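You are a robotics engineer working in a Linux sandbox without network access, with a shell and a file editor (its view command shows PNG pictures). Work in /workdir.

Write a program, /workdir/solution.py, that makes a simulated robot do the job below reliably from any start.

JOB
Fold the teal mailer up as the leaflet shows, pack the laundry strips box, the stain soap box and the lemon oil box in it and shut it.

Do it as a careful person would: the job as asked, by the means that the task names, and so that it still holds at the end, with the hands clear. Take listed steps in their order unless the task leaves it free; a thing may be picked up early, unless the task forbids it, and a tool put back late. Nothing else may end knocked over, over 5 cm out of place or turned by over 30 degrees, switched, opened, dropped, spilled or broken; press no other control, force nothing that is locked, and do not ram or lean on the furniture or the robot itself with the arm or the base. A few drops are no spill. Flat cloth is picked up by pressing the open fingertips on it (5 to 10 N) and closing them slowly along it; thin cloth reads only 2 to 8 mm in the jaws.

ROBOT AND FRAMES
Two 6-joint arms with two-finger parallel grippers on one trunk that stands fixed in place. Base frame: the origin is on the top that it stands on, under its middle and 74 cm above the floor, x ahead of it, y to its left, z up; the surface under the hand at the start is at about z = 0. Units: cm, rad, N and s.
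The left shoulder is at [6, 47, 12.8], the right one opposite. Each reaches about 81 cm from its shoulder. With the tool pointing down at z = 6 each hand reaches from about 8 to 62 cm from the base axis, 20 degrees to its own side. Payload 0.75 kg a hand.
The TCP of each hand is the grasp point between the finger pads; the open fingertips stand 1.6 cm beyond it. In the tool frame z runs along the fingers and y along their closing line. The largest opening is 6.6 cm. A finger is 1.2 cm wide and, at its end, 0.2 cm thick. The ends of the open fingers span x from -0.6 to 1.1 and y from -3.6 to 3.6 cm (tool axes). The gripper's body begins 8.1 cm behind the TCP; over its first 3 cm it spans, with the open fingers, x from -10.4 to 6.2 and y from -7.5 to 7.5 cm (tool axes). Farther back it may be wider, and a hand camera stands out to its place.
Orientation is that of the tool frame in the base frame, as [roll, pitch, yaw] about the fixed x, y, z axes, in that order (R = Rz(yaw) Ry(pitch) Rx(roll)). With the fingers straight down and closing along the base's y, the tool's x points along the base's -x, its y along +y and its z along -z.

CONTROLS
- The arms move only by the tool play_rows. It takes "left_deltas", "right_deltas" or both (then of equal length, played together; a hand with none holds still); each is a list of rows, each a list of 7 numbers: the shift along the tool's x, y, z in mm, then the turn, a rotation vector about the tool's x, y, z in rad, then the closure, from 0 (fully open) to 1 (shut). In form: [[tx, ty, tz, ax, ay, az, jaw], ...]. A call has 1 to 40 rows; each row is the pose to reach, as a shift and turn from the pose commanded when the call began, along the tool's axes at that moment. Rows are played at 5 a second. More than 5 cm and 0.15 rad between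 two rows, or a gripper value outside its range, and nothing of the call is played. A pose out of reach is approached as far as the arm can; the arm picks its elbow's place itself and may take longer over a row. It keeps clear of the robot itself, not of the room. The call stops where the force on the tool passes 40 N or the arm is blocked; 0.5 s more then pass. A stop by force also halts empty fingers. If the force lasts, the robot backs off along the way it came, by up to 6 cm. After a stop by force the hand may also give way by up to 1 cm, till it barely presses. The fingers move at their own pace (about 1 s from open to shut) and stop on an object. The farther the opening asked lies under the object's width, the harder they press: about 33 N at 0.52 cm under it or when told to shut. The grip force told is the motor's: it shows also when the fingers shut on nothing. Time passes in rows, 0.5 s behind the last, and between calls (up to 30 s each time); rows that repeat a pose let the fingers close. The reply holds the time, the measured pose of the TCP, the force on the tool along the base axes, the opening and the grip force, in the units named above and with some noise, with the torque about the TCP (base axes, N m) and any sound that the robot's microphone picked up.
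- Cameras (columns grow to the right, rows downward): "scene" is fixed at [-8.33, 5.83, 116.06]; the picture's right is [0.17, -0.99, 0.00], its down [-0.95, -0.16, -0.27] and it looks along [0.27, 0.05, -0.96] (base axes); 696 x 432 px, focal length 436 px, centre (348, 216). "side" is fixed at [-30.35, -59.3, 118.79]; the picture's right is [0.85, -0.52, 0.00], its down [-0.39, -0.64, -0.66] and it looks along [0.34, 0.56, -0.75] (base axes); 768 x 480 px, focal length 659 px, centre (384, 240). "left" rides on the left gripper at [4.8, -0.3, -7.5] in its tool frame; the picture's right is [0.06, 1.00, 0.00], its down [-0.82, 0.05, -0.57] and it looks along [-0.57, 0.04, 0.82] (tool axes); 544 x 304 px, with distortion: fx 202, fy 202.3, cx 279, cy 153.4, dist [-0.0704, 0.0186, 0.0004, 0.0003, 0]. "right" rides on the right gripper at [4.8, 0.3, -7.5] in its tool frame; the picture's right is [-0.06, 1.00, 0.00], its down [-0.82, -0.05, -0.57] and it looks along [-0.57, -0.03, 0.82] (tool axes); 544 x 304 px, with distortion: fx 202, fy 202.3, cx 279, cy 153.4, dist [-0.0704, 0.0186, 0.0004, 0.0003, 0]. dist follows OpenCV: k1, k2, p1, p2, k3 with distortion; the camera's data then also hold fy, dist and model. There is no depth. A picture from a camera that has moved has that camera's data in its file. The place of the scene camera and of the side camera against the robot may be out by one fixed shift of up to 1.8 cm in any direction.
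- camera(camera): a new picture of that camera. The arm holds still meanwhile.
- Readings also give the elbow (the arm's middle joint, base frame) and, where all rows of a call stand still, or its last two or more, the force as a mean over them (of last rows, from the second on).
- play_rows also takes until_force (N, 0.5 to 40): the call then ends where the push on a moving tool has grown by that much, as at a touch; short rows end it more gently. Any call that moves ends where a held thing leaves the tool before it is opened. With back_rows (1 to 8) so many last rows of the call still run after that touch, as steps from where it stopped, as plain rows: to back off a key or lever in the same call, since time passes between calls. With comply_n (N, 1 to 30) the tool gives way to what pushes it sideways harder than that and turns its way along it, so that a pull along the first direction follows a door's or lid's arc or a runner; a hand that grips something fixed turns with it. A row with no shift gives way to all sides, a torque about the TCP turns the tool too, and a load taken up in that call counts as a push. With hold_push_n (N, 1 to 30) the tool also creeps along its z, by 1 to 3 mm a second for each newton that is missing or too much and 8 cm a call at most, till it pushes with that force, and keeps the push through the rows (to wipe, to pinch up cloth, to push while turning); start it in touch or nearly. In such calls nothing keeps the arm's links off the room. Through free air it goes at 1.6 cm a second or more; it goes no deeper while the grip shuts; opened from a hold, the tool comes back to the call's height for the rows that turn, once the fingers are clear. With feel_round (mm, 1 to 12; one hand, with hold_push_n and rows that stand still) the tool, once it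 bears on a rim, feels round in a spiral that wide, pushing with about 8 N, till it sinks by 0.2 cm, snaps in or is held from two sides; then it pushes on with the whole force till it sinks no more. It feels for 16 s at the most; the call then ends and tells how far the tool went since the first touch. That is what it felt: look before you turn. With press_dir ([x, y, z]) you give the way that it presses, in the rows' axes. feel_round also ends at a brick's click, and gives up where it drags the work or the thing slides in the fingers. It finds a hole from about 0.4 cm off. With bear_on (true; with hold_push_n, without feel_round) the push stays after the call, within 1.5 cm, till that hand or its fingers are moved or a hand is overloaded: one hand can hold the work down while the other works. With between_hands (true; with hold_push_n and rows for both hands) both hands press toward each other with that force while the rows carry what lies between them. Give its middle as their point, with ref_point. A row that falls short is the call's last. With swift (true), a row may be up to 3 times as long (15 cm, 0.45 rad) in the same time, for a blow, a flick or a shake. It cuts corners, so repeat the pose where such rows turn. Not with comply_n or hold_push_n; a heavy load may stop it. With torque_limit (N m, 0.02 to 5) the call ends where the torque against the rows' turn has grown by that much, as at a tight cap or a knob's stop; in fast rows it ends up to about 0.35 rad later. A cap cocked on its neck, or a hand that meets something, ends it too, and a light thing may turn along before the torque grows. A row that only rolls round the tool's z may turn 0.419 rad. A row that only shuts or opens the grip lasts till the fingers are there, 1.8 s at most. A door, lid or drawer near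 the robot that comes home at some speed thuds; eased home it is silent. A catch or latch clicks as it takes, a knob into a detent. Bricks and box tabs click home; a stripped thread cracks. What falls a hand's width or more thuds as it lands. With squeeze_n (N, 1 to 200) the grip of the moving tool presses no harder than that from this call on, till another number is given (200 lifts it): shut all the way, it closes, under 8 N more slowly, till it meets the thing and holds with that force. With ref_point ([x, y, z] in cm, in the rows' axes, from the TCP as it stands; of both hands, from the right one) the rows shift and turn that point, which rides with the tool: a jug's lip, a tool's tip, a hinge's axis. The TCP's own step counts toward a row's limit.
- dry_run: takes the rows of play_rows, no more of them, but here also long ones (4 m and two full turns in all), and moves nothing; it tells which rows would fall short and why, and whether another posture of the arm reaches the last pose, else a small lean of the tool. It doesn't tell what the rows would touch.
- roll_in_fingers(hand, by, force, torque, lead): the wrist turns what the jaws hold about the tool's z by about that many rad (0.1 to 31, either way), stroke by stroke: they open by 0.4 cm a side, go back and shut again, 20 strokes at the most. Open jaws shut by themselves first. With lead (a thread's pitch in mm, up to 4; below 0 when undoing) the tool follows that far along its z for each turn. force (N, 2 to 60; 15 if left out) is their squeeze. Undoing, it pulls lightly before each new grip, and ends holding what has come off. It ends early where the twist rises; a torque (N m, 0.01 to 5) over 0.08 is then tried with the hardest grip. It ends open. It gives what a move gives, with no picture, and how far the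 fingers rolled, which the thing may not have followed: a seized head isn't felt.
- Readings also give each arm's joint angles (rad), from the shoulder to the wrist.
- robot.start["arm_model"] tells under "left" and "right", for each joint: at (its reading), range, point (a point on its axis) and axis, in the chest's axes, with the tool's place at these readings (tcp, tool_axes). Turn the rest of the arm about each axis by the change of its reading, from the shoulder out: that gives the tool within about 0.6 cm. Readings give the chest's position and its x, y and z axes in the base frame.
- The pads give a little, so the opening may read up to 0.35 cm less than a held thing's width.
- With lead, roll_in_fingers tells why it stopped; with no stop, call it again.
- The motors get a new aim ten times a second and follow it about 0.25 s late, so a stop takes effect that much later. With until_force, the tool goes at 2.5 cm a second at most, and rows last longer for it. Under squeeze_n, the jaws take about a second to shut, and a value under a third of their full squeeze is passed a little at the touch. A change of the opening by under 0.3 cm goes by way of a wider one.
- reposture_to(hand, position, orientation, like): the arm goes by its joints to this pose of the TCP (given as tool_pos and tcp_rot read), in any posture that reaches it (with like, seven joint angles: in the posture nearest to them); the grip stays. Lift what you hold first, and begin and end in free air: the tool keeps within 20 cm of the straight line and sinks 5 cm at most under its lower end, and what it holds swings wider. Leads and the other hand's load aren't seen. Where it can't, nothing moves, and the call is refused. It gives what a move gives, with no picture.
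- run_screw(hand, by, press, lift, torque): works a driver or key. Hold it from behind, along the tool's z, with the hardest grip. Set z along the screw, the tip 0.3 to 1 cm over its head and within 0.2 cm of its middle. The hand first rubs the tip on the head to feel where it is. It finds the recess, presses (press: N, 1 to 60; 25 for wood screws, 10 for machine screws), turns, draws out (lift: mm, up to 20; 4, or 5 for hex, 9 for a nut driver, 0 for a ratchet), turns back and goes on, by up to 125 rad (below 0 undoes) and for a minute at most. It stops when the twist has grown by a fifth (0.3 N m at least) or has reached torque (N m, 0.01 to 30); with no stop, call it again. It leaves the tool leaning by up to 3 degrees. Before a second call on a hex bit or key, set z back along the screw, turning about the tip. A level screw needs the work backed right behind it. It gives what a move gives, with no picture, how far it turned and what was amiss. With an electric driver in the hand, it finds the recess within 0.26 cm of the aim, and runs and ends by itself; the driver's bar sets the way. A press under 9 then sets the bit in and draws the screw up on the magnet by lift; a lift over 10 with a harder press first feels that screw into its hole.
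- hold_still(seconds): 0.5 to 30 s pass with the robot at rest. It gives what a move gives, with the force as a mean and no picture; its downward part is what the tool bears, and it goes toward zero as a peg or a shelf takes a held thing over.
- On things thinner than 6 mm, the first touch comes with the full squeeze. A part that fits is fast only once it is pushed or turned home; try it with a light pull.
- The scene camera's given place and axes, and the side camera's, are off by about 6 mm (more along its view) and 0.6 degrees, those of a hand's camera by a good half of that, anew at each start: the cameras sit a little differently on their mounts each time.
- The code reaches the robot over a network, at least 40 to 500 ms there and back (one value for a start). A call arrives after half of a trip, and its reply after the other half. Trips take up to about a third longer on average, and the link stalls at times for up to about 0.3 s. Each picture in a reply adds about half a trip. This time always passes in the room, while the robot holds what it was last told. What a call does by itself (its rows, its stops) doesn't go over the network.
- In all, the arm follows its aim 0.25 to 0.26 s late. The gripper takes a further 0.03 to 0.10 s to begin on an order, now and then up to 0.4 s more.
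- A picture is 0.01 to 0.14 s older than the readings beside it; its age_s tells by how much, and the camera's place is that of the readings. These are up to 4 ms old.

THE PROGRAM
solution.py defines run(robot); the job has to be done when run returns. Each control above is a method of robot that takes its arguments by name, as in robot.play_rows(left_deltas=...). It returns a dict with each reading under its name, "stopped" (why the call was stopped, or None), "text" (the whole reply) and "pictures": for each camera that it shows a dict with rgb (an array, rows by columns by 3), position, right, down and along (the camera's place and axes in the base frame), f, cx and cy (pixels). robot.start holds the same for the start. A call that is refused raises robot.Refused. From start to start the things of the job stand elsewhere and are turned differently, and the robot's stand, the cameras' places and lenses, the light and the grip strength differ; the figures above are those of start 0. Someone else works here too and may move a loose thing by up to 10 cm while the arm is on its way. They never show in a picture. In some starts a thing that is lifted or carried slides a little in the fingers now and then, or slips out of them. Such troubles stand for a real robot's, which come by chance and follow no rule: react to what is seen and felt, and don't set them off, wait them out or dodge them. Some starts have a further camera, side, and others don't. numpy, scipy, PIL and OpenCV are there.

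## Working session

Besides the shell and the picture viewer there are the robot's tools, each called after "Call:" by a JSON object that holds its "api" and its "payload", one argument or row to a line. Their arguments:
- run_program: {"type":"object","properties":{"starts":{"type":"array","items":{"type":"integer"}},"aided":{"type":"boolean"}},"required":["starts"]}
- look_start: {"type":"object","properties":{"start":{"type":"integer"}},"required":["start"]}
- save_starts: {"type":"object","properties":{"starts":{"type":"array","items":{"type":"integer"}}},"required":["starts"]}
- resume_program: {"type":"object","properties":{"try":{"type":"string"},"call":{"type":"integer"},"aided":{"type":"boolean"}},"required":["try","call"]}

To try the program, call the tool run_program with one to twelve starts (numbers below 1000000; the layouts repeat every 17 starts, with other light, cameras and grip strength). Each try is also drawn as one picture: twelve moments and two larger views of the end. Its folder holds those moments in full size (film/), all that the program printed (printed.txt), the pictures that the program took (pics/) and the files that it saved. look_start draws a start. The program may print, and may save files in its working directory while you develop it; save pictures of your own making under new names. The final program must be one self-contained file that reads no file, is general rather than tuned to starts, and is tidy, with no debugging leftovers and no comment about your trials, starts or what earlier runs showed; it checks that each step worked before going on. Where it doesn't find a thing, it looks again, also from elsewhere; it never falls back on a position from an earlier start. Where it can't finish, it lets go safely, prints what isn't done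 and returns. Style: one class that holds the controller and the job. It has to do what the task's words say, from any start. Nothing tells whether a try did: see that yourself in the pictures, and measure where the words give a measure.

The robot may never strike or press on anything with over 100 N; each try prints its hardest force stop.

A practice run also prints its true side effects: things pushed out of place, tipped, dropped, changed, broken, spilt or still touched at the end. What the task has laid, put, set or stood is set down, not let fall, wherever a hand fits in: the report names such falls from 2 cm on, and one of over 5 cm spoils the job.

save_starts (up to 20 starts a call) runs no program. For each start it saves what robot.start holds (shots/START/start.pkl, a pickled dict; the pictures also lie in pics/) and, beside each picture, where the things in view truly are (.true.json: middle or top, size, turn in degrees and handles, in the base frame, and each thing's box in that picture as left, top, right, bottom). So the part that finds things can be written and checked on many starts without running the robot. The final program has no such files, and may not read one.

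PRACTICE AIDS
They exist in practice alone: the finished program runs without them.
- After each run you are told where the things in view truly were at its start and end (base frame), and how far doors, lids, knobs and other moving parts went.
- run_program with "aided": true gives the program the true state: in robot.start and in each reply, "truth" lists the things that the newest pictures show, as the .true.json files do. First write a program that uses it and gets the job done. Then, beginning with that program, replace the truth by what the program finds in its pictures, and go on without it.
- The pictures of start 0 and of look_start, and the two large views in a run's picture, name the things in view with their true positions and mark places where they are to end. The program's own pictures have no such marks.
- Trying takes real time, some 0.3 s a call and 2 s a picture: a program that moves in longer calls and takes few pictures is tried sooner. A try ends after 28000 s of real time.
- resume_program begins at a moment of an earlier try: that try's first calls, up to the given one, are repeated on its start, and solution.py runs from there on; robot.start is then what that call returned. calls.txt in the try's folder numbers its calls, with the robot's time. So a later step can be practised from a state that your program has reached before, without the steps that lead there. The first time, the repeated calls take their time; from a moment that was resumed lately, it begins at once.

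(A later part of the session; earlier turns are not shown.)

Call:
{"api": "run_program", "payload": {
  "starts": [4,8,9,11,12,16],
  "aided": true
}}

```text
start 4: the program ran to its end; ended at 581 s after 380 calls; force stops 0; side effects: none; picture: runs/074_start4/film.png
truly, at the start (base frame, cm): teal mailer middle [10.0, 23.1, 0.2], turned -64.0 degrees; laundry strips box middle [16.9, -22.8, 1.7], turned 128.0 degrees; teal mailer inside top [10.4, 23.3, 0.3], turned -64.0 degrees; stain soap box middle [24.1, -17.3, 1.8], turned 128.0 degrees; lemon oil box middle [30.9, -12.1, 1.8], turned 128.0 degrees; small black board middle [23.9, -17.4, 0.5], turned 128.0 degrees; teal mailer right inner wall middle [19.4, 3.6, 0.2], turned to 0.0 degrees (shut 90.0, open 0.0); teal mailer right lid wing middle [33.0, 21.0, 0.2], turned to 0.0 degrees (shut 90.0, open 0.0); teal mailer right back ear middle [24.5, 15.8, 0.2], turned to 0.0 degrees (shut 90.0, open 0.0); teal mailer right wall top middle [17.8, 7.1, 0.2], turned to 0.0 degrees (shut 90.0, open 0.0); teal mailer lid middle [27.8, 31.7, 0.2], turned to -0.0 degrees (shut 90.0, open 0.0); teal mailer back wall middle [19.0, 27.4, 0.2], turned to -0.0 degrees (shut 90.0, open 0.0); teal mailer right outer wall middle [16.1, 10.6, 0.2], turned to 0.0 degrees (shut 90.0, open 0.0); teal mailer tuck flap middle [36.3, 35.8, 0.2], turned to -0.0 degrees (shut 90.0, open 0.0); teal mailer right front ear middle [6.8, 7.2, 0.2], turned to -0.0 degrees (shut 90.0, open 0.0); teal mailer left lid wing middle [22.7, 42.4, 0.2], turned to 0.0 degrees (shut 90.0, open 0.0)
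truly, at the end (base frame, cm): teal mailer middle [25.5, 18.7, 0.2], turned -85.0 degrees; laundry strips box middle [17.2, -24.0, 1.7], turned 115.0 degrees; teal mailer inside top [25.9, 18.7, 0.3], turned -85.0 degrees; stain soap box middle [25.4, -20.1, 1.8], turned 116.0 degrees; lemon oil box middle [32.9, -16.2, 1.8], turned 116.0 degrees; teal mailer left outer wall middle [24.3, 32.5, 0.2], turned to 0.2 degrees (shut 90.0, open 0.0); teal mailer left wall top middle [24.0, 36.4, 0.2], turned to 0.0 degrees (shut 90.0, open 0.0); teal mailer left back ear middle [34.2, 32.3, 0.2], turned to 0.1 degrees (shut 90.0, open 0.0); teal mailer left inner wall middle [23.6, 40.2, 0.2], turned to 0.0 degrees (shut 90.0, open 0.0); teal mailer left front ear middle [14.6, 30.7, 0.2], turned to 0.0 degrees (shut 90.0, open 0.0); teal mailer left lid wing middle [44.2, 32.2, 0.2], turned to 0.3 degrees (shut 90.0, open 0.0); teal mailer back wall middle [35.4, 19.5, 0.2], turned to 0.0 degrees (shut 90.0, open 0.0); teal mailer right wall top middle [27.0, 0.9, 0.2], turned to 0.2 degrees (shut 90.0, open 0.0); teal mailer right inner wall middle [27.3, -2.9, 0.2], turned to 0.3 degrees (shut 90.0, open 0.0); teal mailer right outer wall middle [26.7, 4.8, 0.2], turned to 0.0 degrees (shut 90.0, open 0.0); teal mailer right back ear middle [36.4, 6.7, 0.2], turned to 0.0 degrees (shut 90.0, open 0.0)
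truly, parts that move: teal mailer right inner wall turns from 90 (shut) to 0 (open) degrees: 0 at the start, 0 to 0.4 on the way, 0.3 at the end; teal mailer right lid wing turns from 90 (shut) to 0 (open) degrees: 0 at the start, 0 to 0.3 on the way, 0.3 at the end; teal mailer right back ear turns from 90 (shut) to 0 (open) degrees: 0 at the start, 0 to 0.1 on the way, 0 at the end; teal mailer right wall top turns from 90 (shut) to 0 (open) degrees: 0 at the start, 0 to 0.4 on the way, 0.2 at the end; teal mailer lid turns from 90 (shut) to 0 (open) degrees: -0 at the start, -0 to -0 on the way, -0 at the end; teal mailer back wall turns from 90 (shut) to 0 (open) degrees: -0 at the start, -0 to -0 on the way, 0 at the end; teal mailer right outer wall turns from 90 (shut) to 0 (open) degrees: 0 at the start, 0 to 0.3 on the way, 0 at the end; teal mailer tuck flap turns from 90 (shut) to 0 (open) degrees: -0 at the start, -0 to 0.1 on the way, 0.1 at the end

start 8: the program ran to its end; ended at 494 s after 364 calls; force stops 0; side effects: none; picture: runs/074_start8/film.png
truly, at the start (base frame, cm): teal mailer middle [8.5, 25.8, 0.2], turned -61.0 degrees; laundry strips box middle [10.3, -20.3, 1.7], turned 50.0 degrees; teal mailer inside top [8.9, 26.0, 0.3], turned -61.0 degrees; stain soap box middle [17.3, -26.1, 1.8], turned 50.0 degrees; lemon oil box middle [23.9, -31.6, 1.8], turned 50.0 degrees; teal mailer right back ear middle [23.4, 19.4, 0.2], turned to 0.0 degrees (shut 90.0, open 0.0); teal mailer right lid wing middle [31.6, 25.2, 0.2], turned to 0.0 degrees (shut 90.0, open 0.0); teal mailer right inner wall middle [19.1, 7.0, 0.2], turned to 0.0 degrees (shut 90.0, open 0.0); teal mailer right wall top middle [17.2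, 10.3, 0.2], turned to 0.0 degrees (shut 90.0, open 0.0); teal mailer right outer wall middle [15.3, 13.7, 0.2], turned to 0.0 degrees (shut 90.0, open 0.0); small black board middle [17.1, -25.9, 0.5], turned 50.0 degrees; teal mailer back wall middle [17.2, 30.7, 0.2], turned to -0.0 degrees (shut 90.0, open 0.0); teal mailer lid middle [25.7, 35.5, 0.2], turned to -0.0 degrees (shut 90.0, open 0.0); teal mailer right front ear middle [6.3, 9.8, 0.2], turned to -0.0 degrees (shut 90.0, open 0.0); teal mailer tuck flap middle [34.0, 40.1, 0.2], turned to -0.0 degrees (shut 90.0, open 0.0); teal mailer front wall middle [-0.1, 21.0, 0.2], turned to 0.0 degrees (shut 90.0, open 0.0)
truly, at the end (base frame, cm): teal mailer middle [27.7, 11.8, 0.2], turned -57.0 degrees; laundry strips box middle [10.3, -20.3, 1.7], turned 50.0 degrees; teal mailer inside top [28.0, 12.0, 0.3], turned -57.0 degrees; stain soap box middle [17.3, -26.1, 1.8], turned 50.0 degrees; lemon oil box middle [23.9, -31.6, 1.8], turned 50.0 degrees; teal mailer left back ear middle [28.9, 28.0, 0.2], turned to 0.0 degrees (shut 90.0, open 0.0); teal mailer right front ear middle [26.4, -4.3, 0.2], turned to -0.0 degrees (shut 90.0, open 0.0); teal mailer right outer wall middle [35.2, 0.2, 0.2], turned to 0.0 degrees (shut 90.0, open 0.0); teal mailer right wall top middle [37.3, -3.1, 0.2], turned to -0.0 degrees (shut 90.0, open 0.0); teal mailer left outer wall middle [20.1, 23.5, 0.2], turned to 0.0 degrees (shut 90.0, open 0.0); teal mailer left wall top middle [18.0, 26.8, 0.2], turned to -0.0 degrees (shut 90.0, open 0.0); teal mailer right inner wall middle [39.4, -6.3, 0.2], turned to 0.0 degrees (shut 90.0, open 0.0); teal mailer left inner wall middle [15.9, 30.0, 0.2], turned to -0.0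 degrees (shut 90.0, open 0.0); teal mailer left lid wing middle [37.8, 32.5, 0.2], turned to 0.0 degrees (shut 90.0, open 0.0); teal mailer front wall middle [19.3, 6.4, 0.2], turned to 0.6 degrees (shut 90.0, open 0.0); teal mailer back wall middle [36.0, 17.2, 0.2], turned to 0.0 degrees (shut 90.0, open 0.0)
truly, parts that move: teal mailer right back ear turns from 90 (shut) to 0 (open) degrees: 0 at the start, 0 to 0 on the way, 0 at the end; teal mailer right lid wing turns from 90 (shut) to 0 (open) degrees: 0 at the start, 0 to 0 on the way, 0 at the end; teal mailer right inner wall turns from 90 (shut) to 0 (open) degrees: 0 at the start, 0 to 0 on the way, 0 at the end; teal mailer right wall top turns from 90 (shut) to 0 (open) degrees: 0 at the start, 0 to 0 on the way, -0 at the end; teal mailer right outer wall turns from 90 (shut) to 0 (open) degrees: 0 at the start, 0 to 0.1 on the way, 0 at the end; teal mailer back wall turns from 90 (shut) to 0 (open) degrees: -0 at the start, -0 to -0 on the way, 0 at the end; teal mailer lid turns from 90 (shut) to 0 (open) degrees: -0 at the start, -0 to -0 on the way, -0 at the end; teal mailer right front ear turns from 90 (shut) to 0 (open) degrees: -0 at the start, -0 to -0 on the way, -0 at the end

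start 9: the program ran to its end; ended at 476 s after 334 calls; force stops 0; side effects: none; picture: runs/074_start9/film.png
truly, at the start (base frame, cm): teal mailer middle [6.6, 21.0, 0.2], turned -85.0 degrees; laundry strips box middle [1.5, -21.1, 1.7], turned 63.0 degrees; teal mailer inside top [7.0, 21.0, 0.3], turned -85.0 degrees; stain soap box middle [9.6, -25.3, 1.8], turned 63.0 degrees; lemon oil box middle [17.1, -29.1, 1.8], turned 63.0 degrees; teal mailer right lid wing middle [27.4, 11.0, 0.2], turned to 0.0 degrees (shut 90.0, open 0.0); teal mailer right back ear middle [17.6, 9.1, 0.2], turned to 0.0 degrees (shut 90.0, open 0.0); teal mailer tuck flap middle [35.6, 23.7, 0.2], turned to -0.0 degrees (shut 90.0, open 0.0); teal mailer lid middle [26.2, 22.8, 0.2], turned to -0.0 degrees (shut 90.0, open 0.0); teal mailer back wall middle [16.5, 21.9, 0.2], turned to -0.0 degrees (shut 90.0, open 0.0); teal mailer right inner wall middle [8.6, -0.5, 0.2], turned to 0.0 degrees (shut 90.0, open 0.0); teal mailer right wall top middle [8.2, 3.3, 0.2], turned to 0.0 degrees (shut 90.0, open 0.0); teal mailer right outer wall middle [7.9, 7.2, 0.2], turned to 0.0 degrees (shut 90.0, open 0.0); small black board middle [9.3, -25.1, 0.5], turned 63.0 degrees; teal mailer left lid wing middle [25.2, 34.7, 0.2], turned to 0.0 degrees (shut 90.0, open 0.0); teal mailer right front ear middle [-2.0, 7.3, 0.2], turned to -0.0 degrees (shut 90.0, open 0.0)
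truly, at the end (base frame, cm): teal mailer middle [26.7, 12.4, 0.2], turned -82.0 degrees; laundry strips box middle [1.5, -21.1, 1.7], turned 63.0 degrees; teal mailer inside top [27.1, 12.5, 0.3], turned -82.0 degrees; stain soap box middle [9.6, -25.3, 1.8], turned 63.0 degrees; lemon oil box middle [17.1, -29.1, 1.8], turned 63.0 degrees; teal mailer left outer wall middle [24.8, 26.2, 0.2], turned to 0.0 degrees (shut 90.0, open 0.0); teal mailer left wall top middle [24.3, 30.0, 0.2], turned to -0.0 degrees (shut 90.0, open 0.0); teal mailer left inner wall middle [23.8, 33.8, 0.2], turned to 0.0 degrees (shut 90.0, open 0.0); teal mailer left back ear middle [34.7, 26.5, 0.2], turned to 0.1 degrees (shut 90.0, open 0.0); teal mailer right inner wall middle [29.5, -9.0, 0.2], turned to 0.0 degrees (shut 90.0, open 0.0); teal mailer left front ear middle [15.2, 23.9, 0.2], turned to 0.0 degrees (shut 90.0, open 0.0); teal mailer right wall top middle [29.0, -5.2, 0.2], turned to -0.0 degrees (shut 90.0, open 0.0); teal mailer right outer wall middle [28.5, -1.4, 0.2], turned to 0.0 degrees (shut 90.0, open 0.0); teal mailer right back ear middle [38.1, 0.9, 0.2], turned to 0.0 degrees (shut 90.0, open 0.0); teal mailer back wall middle [36.5, 13.7, 0.2], turned to 0.0 degrees (shut 90.0, open 0.0); teal mailer front wall middle [16.8, 11.1, 0.2], turned to 0.0 degrees (shut 90.0, open 0.0)
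truly, parts that move: teal mailer right lid wing turns from 90 (shut) to 0 (open) degrees: 0 at the start, 0 to 0.1 on the way, 0.1 at the end; teal mailer right back ear turns from 90 (shut) to 0 (open) degrees: 0 at the start, 0 to 0 on the way, 0 at the end; teal mailer tuck flap turns from 90 (shut) to 0 (open) degrees: -0 at the start, -0 to -0 on the way, 0 at the end; teal mailer lid turns from 90 (shut) to 0 (open) degrees: -0 at the start, -0 to -0 on the way, -0 at the end; teal mailer back wall turns from 90 (shut) to 0 (open) degrees: -0 at the start, -0 to -0 on the way, 0 at the end; teal mailer right inner wall turns from 90 (shut) to 0 (open) degrees: 0 at the start, 0 to 0 on the way, 0 at the end; teal mailer right wall top turns from 90 (shut) to 0 (open) degrees: 0 at the start, 0 to 0 on the way, -0 at the end; teal mailer right outer wall turns from 90 (shut) to 0 (open) degrees: 0 at the start, 0 to 0.1 on the way, 0 at the end

start 11: the program ran to its end; ended at 448 s after 343 calls; force stops 0; side effects: none; picture: runs/074_start11/film.png
truly, at the start (base frame, cm): teal mailer middle [4.9, 18.8, 0.2], turned -85.0 degrees; laundry strips box middle [18.1, -20.0, 1.7], turned -95.0 degrees; teal mailer inside top [5.3, 18.9, 0.3], turned -85.0 degrees; stain soap box middle [9.0, -19.1, 1.8], turned -95.0 degrees; lemon oil box middle [0.6, -18.3, 1.8], turned -95.0 degrees; teal mailer tuck flap middle [33.9, 21.6, 0.2], turned to -0.0 degrees (shut 90.0, open 0.0); teal mailer lid middle [24.5, 20.7, 0.2], turned to -0.0 degrees (shut 90.0, open 0.0); teal mailer right lid wing middle [25.7, 8.9, 0.2], turned to 0.0 degrees (shut 90.0, open 0.0); teal mailer left lid wing middle [23.4, 32.5, 0.2], turned to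 0.0 degrees (shut 90.0, open 0.0); teal mailer back wall middle [14.8, 19.8, 0.2], turned to -0.0 degrees (shut 90.0, open 0.0); teal mailer right back ear middle [15.8, 6.9, 0.2], turned to 0.0 degrees (shut 90.0, open 0.0); small black board middle [9.3, -19.1, 0.5], turned -95.0 degrees; teal mailer left back ear middle [13.4, 32.6, 0.2], turned to 0.0 degrees (shut 90.0, open 0.0); leaflet middle [55.6, 46.4, 13.3], turned -93.0 degrees; teal mailer right inner wall middle [6.9, -2.7, 0.2], turned to 0.0 degrees (shut 90.0, open 0.0); teal mailer right outer wall middle [6.2, 5.0, 0.2], turned to 0.0 degrees (shut 90.0, open 0.0)
truly, at the end (base frame, cm): teal mailer middle [22.0, 11.5, 0.2], turned -99.0 degrees; laundry strips box middle [18.0, -20.6, 1.7], turned -97.0 degrees; teal mailer inside top [22.4, 11.4, 0.3], turned -99.0 degrees; stain soap box middle [9.0, -19.6, 1.8], turned -97.0 degrees; lemon oil box middle [0.5, -18.6, 1.8], turned -97.0 degrees; teal mailer left outer wall middle [24.2, 25.2, 0.2], turned to 0.1 degrees (shut 90.0, open 0.0); teal mailer left wall top middle [24.8, 29.1, 0.2], turned to -0.0 degrees (shut 90.0, open 0.0); teal mailer left inner wall middle [25.4, 32.8, 0.2], turned to -0.0 degrees (shut 90.0, open 0.0); teal mailer left back ear middle [33.7, 22.7, 0.2], turned to 0.0 degrees (shut 90.0, open 0.0); teal mailer left front ear middle [14.3, 25.8, 0.2], turned to 0.0 degrees (shut 90.0, open 0.0); teal mailer right wall top middle [19.2, -6.1, 0.2], turned to 0.2 degrees (shut 90.0, open 0.0); teal mailer right inner wall middle [18.6, -9.8, 0.2], turned to 0.3 degrees (shut 90.0, open 0.0); teal mailer right back ear middle [29.6, -2.8, 0.2], turned to 0.0 degrees (shut 90.0, open 0.0); teal mailer right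 outer wall middle [19.8, -2.2, 0.2], turned to 0.0 degrees (shut 90.0, open 0.0); teal mailer back wall middle [31.8, 9.9, 0.2], turned to 0.0 degrees (shut 90.0, open 0.0); teal mailer front wall middle [12.2, 13.1, 0.2], turned to 0.0 degrees (shut 90.0, open 0.0)
truly, parts that move: teal mailer tuck flap turns from 90 (shut) to 0 (open) degrees: -0 at the start, -0 to -0 on the way, 0 at the end; teal mailer lid turns from 90 (shut) to 0 (open) degrees: -0 at the start, -0 to -0 on the way, -0 at the end; teal mailer right lid wing turns from 90 (shut) to 0 (open) degrees: 0 at the start, 0 to 0.3 on the way, 0.2 at the end; teal mailer left lid wing turns from 90 (shut) to 0 (open) degrees: 0 at the start, 0 to 0.1 on the way, 0.1 at the end; teal mailer back wall turns from 90 (shut) to 0 (open) degrees: -0 at the start, -0 to -0 on the way, 0 at the end; teal mailer right back ear turns from 90 (shut) to 0 (open) degrees: 0 at the start, 0 to 0 on the way, 0 at the end; teal mailer left back ear turns from 90 (shut) to 0 (open) degrees: 0 at the start, 0 to 0 on the way, 0 at the end; teal mailer right inner wall turns from 90 (shut) to 0 (open) degrees: 0 at the start, 0 to 0.3 on the way, 0.3 at the end

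start 12: the program ran to its end; ended at 558 s after 345 calls; force stops 0; side effects: none; picture: runs/074_start12/film.png
truly, at the start (base frame, cm): teal mailer middle [0.8, 24.6, 0.2], turned -72.0 degrees; laundry strips box middle [1.0, -28.2, 1.7], turned 82.0 degrees; teal mailer inside top [1.2, 24.7, 0.3], turned -72.0 degrees; stain soap box middle [10.0, -29.4, 1.8], turned 82.0 degrees; lemon oil box middle [18.4, -30.6, 1.8], turned 82.0 degrees; leaflet middle [52.7, 54.1, 13.3], turned -95.0 degrees; teal mailer tuck flap middle [28.5, 33.7, 0.2], turned to -0.0 degrees (shut 90.0, open 0.0); orange t-shirt middle [28.6, 67.3, 3.1]; teal mailer left lid wing middle [15.9, 42.1, 0.2], turned to 0.0 degrees (shut 90.0, open 0.0); small black board middle [9.7, -29.4, 0.5], turned 82.0 degrees; teal mailer lid middle [19.6, 30.8, 0.2], turned to -0.0 degrees (shut 90.0, open 0.0); teal mailer right lid wing middle [23.4, 19.5, 0.2], turned to 0.0 degrees (shut 90.0, open 0.0); teal mailer back wall middle [10.3, 27.7, 0.2], turned to -0.0 degrees (shut 90.0, open 0.0)
truly, at the end (base frame, cm): teal mailer middle [26.8, 4.5, 0.2], turned -65.0 degrees; laundry strips box middle [1.0, -28.2, 1.7], turned 82.0 degrees; teal mailer inside top [27.1, 4.7, 0.3], turned -65.0 degrees; stain soap box middle [10.0, -29.4, 1.8], turned 82.0 degrees; lemon oil box middle [18.4, -30.6, 1.8], turned 82.0 degrees; teal mailer left back ear middle [30.2, 20.3, 0.2], turned to 0.0 degrees (shut 90.0, open 0.0); teal mailer left outer wall middle [20.9, 17.1, 0.2], turned to 0.0 degrees (shut 90.0, open 0.0); teal mailer left wall top middle [19.2, 20.6, 0.2], turned to -0.0 degrees (shut 90.0, open 0.0); teal mailer left inner wall middle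 [17.6, 24.1, 0.2], turned to -0.0 degrees (shut 90.0, open 0.0); teal mailer left lid wing middle [39.7, 23.6, 0.2], turned to 0.0 degrees (shut 90.0, open 0.0); teal mailer back wall middle [35.8, 8.7, 0.2], turned to 0.0 degrees (shut 90.0, open 0.0); teal mailer left front ear middle [12.4, 12.0, 0.2], turned to 0.0 degrees (shut 90.0, open 0.0); teal mailer right wall top middle [34.3, -11.6, 0.2], turned to -0.0 degrees (shut 90.0, open 0.0); teal mailer right outer wall middle [32.6, -8.1, 0.2], turned to 0.0 degrees (shut 90.0, open 0.0); teal mailer right inner wall middle [35.9, -15.1, 0.2], turned to 0.0 degrees (shut 90.0, open 0.0); teal mailer right front ear middle [23.3, -11.3, 0.2], turned to 0.2 degrees (shut 90.0, open 0.0)
truly, parts that move: teal mailer tuck flap turns from 90 (shut) to 0 (open) degrees: -0 at the start, -0 to -0 on the way, 0 at the end; teal mailer left lid wing turns from 90 (shut) to 0 (open) degrees: 0 at the start, 0 to 0.1 on the way, 0 at the end; teal mailer lid turns from 90 (shut) to 0 (open) degrees: -0 at the start, -0 to -0 on the way, -0 at the end; teal mailer right lid wing turns from 90 (shut) to 0 (open) degrees: 0 at the start, 0 to 0.2 on the way, 0.2 at the end; teal mailer back wall turns from 90 (shut) to 0 (open) degrees: -0 at the start, -0 to -0 on the way, 0 at the end; teal mailer right back ear turns from 90 (shut) to 0 (open) degrees: 0 at the start, 0 to 0 on the way, 0 at the end; teal mailer right outer wall turns from 90 (shut) to 0 (open) degrees: 0 at the start, 0 to 0 on the way, 0 at the end; teal mailer right wall top turns from 90 (shut) to 0 (open) degrees: 0 at the start, 0 to 0 on the way, -0 at the end

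start 16: the program ran to its end; ended at 464 s after 347 calls; force stops 0; side effects: none; picture: runs/074_start16/film.png
truly, at the start (base frame, cm): teal mailer middle [-0.1, 24.9, 0.2], turned -74.0 degrees; laundry strips box middle [13.5, -20.8, 1.7], turned 85.0 degrees; teal mailer inside top [0.3, 25.0, 0.3], turned -74.0 degrees; stain soap box middle [22.5, -21.6, 1.8], turned 85.0 degrees; lemon oil box middle [31.0, -22.4, 1.8], turned 85.0 degrees; teal mailer right lid wing middle [22.2, 18.8, 0.2], turned to 0.0 degrees (shut 90.0, open 0.0); teal mailer tuck flap middle [28.0, 32.7, 0.2], turned to -0.0 degrees (shut 90.0, open 0.0); small black board middle [22.2, -21.6, 0.5], turned 85.0 degrees; teal mailer lid middle [18.9, 30.2, 0.2], turned to -0.0 degrees (shut 90.0, open 0.0); teal mailer right back ear middle [12.8, 15.1, 0.2], turned to 0.0 degrees (shut 90.0, open 0.0); teal mailer back wall middle [9.5, 27.6, 0.2], turned to -0.0 degrees (shut 90.0, open 0.0); teal mailer left lid wing middle [15.8, 41.7, 0.2], turned to 0.0 degrees (shut 90.0, open 0.0); teal mailer right inner wall middle [5.7, 4.1, 0.2], turned to 0.0 degrees (shut 90.0, open 0.0); teal mailer right outer wall middle [3.6, 11.5, 0.2], turned to 0.0 degrees (shut 90.0, open 0.0); teal mailer right wall top middle [4.7, 7.8, 0.2], turned to 0.0 degrees (shut 90.0, open 0.0)
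truly, at the end (base frame, cm): teal mailer middle [29.3, 12.6, 0.2], turned -70.0 degrees; laundry strips box middle [13.5, -20.8, 1.7], turned 85.0 degrees; teal mailer inside top [29.6, 12.8, 0.3], turned -70.0 degrees; stain soap box middle [22.5, -21.6, 1.8], turned 85.0 degrees; lemon oil box middle [31.0, -22.4, 1.8], turned 85.0 degrees; teal mailer right front ear middle [24.5, -2.9, 0.2], turned to 0.0 degrees (shut 90.0, open 0.0); teal mailer left front ear middle [15.6, 21.3, 0.2], turned to 0.0 degrees (shut 90.0, open 0.0); teal mailer right outer wall middle [34.1, -0.4, 0.2], turned to 0.0 degrees (shut 90.0, open 0.0); teal mailer front wall middle [19.9, 9.1, 0.2], turned to 0.0 degrees (shut 90.0, open 0.0); teal mailer left outer wall middle [24.4, 25.6, 0.2], turned to 0.1 degrees (shut 90.0, open 0.0); teal mailer right wall top middle [35.5, -4.1, 0.2], turned to -0.0 degrees (shut 90.0, open 0.0); teal mailer left wall top middle [23.0, 29.3, 0.2], turned to -0.0 degrees (shut 90.0, open 0.0); teal mailer right inner wall middle [36.8, -7.6, 0.2], turned to 0.0 degrees (shut 90.0, open 0.0); teal mailer left inner wall middle [21.7, 32.9, 0.2], turned to -0.0 degrees (shut 90.0, open 0.0); teal mailer right back ear middle [42.9, 4.0, 0.2], turned to 0.0 degrees (shut 90.0, open 0.0); teal mailer left back ear middle [34.0, 28.1, 0.2], turned to 0.0 degrees (shut 90.0, open 0.0)
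truly, parts that move: teal mailer right lid wing turns from 90 (shut) to 0 (open) degrees: 0 at the start, 0 to 0.3 on the way, 0.2 at the end; teal mailer tuck flap turns from 90 (shut) to 0 (open) degrees: -0 at the start, -0 to -0 on the way, 0 at the end; teal mailer lid turns from 90 (shut) to 0 (open) degrees: -0 at the start, -0 to -0 on the way, 0 at the end; teal mailer right back ear turns from 90 (shut) to 0 (open) degrees: 0 at the start, 0 to 0 on the way, 0 at the end; teal mailer back wall turns from 90 (shut) to 0 (open) degrees: -0 at the start, -0 to -0 on the way, -0 at the end; teal mailer left lid wing turns from 90 (shut) to 0 (open) degrees: 0 at the start, 0 to 0 on the way, 0 at the end; teal mailer right inner wall turns from 90 (shut) to 0 (open) degrees: 0 at the start, 0 to 0 on the way, 0 at the end; teal mailer right outer wall turns from 90 (shut) to 0 (open) degrees: 0 at the start, 0 to 0.2 on the way, 0 at the end
```

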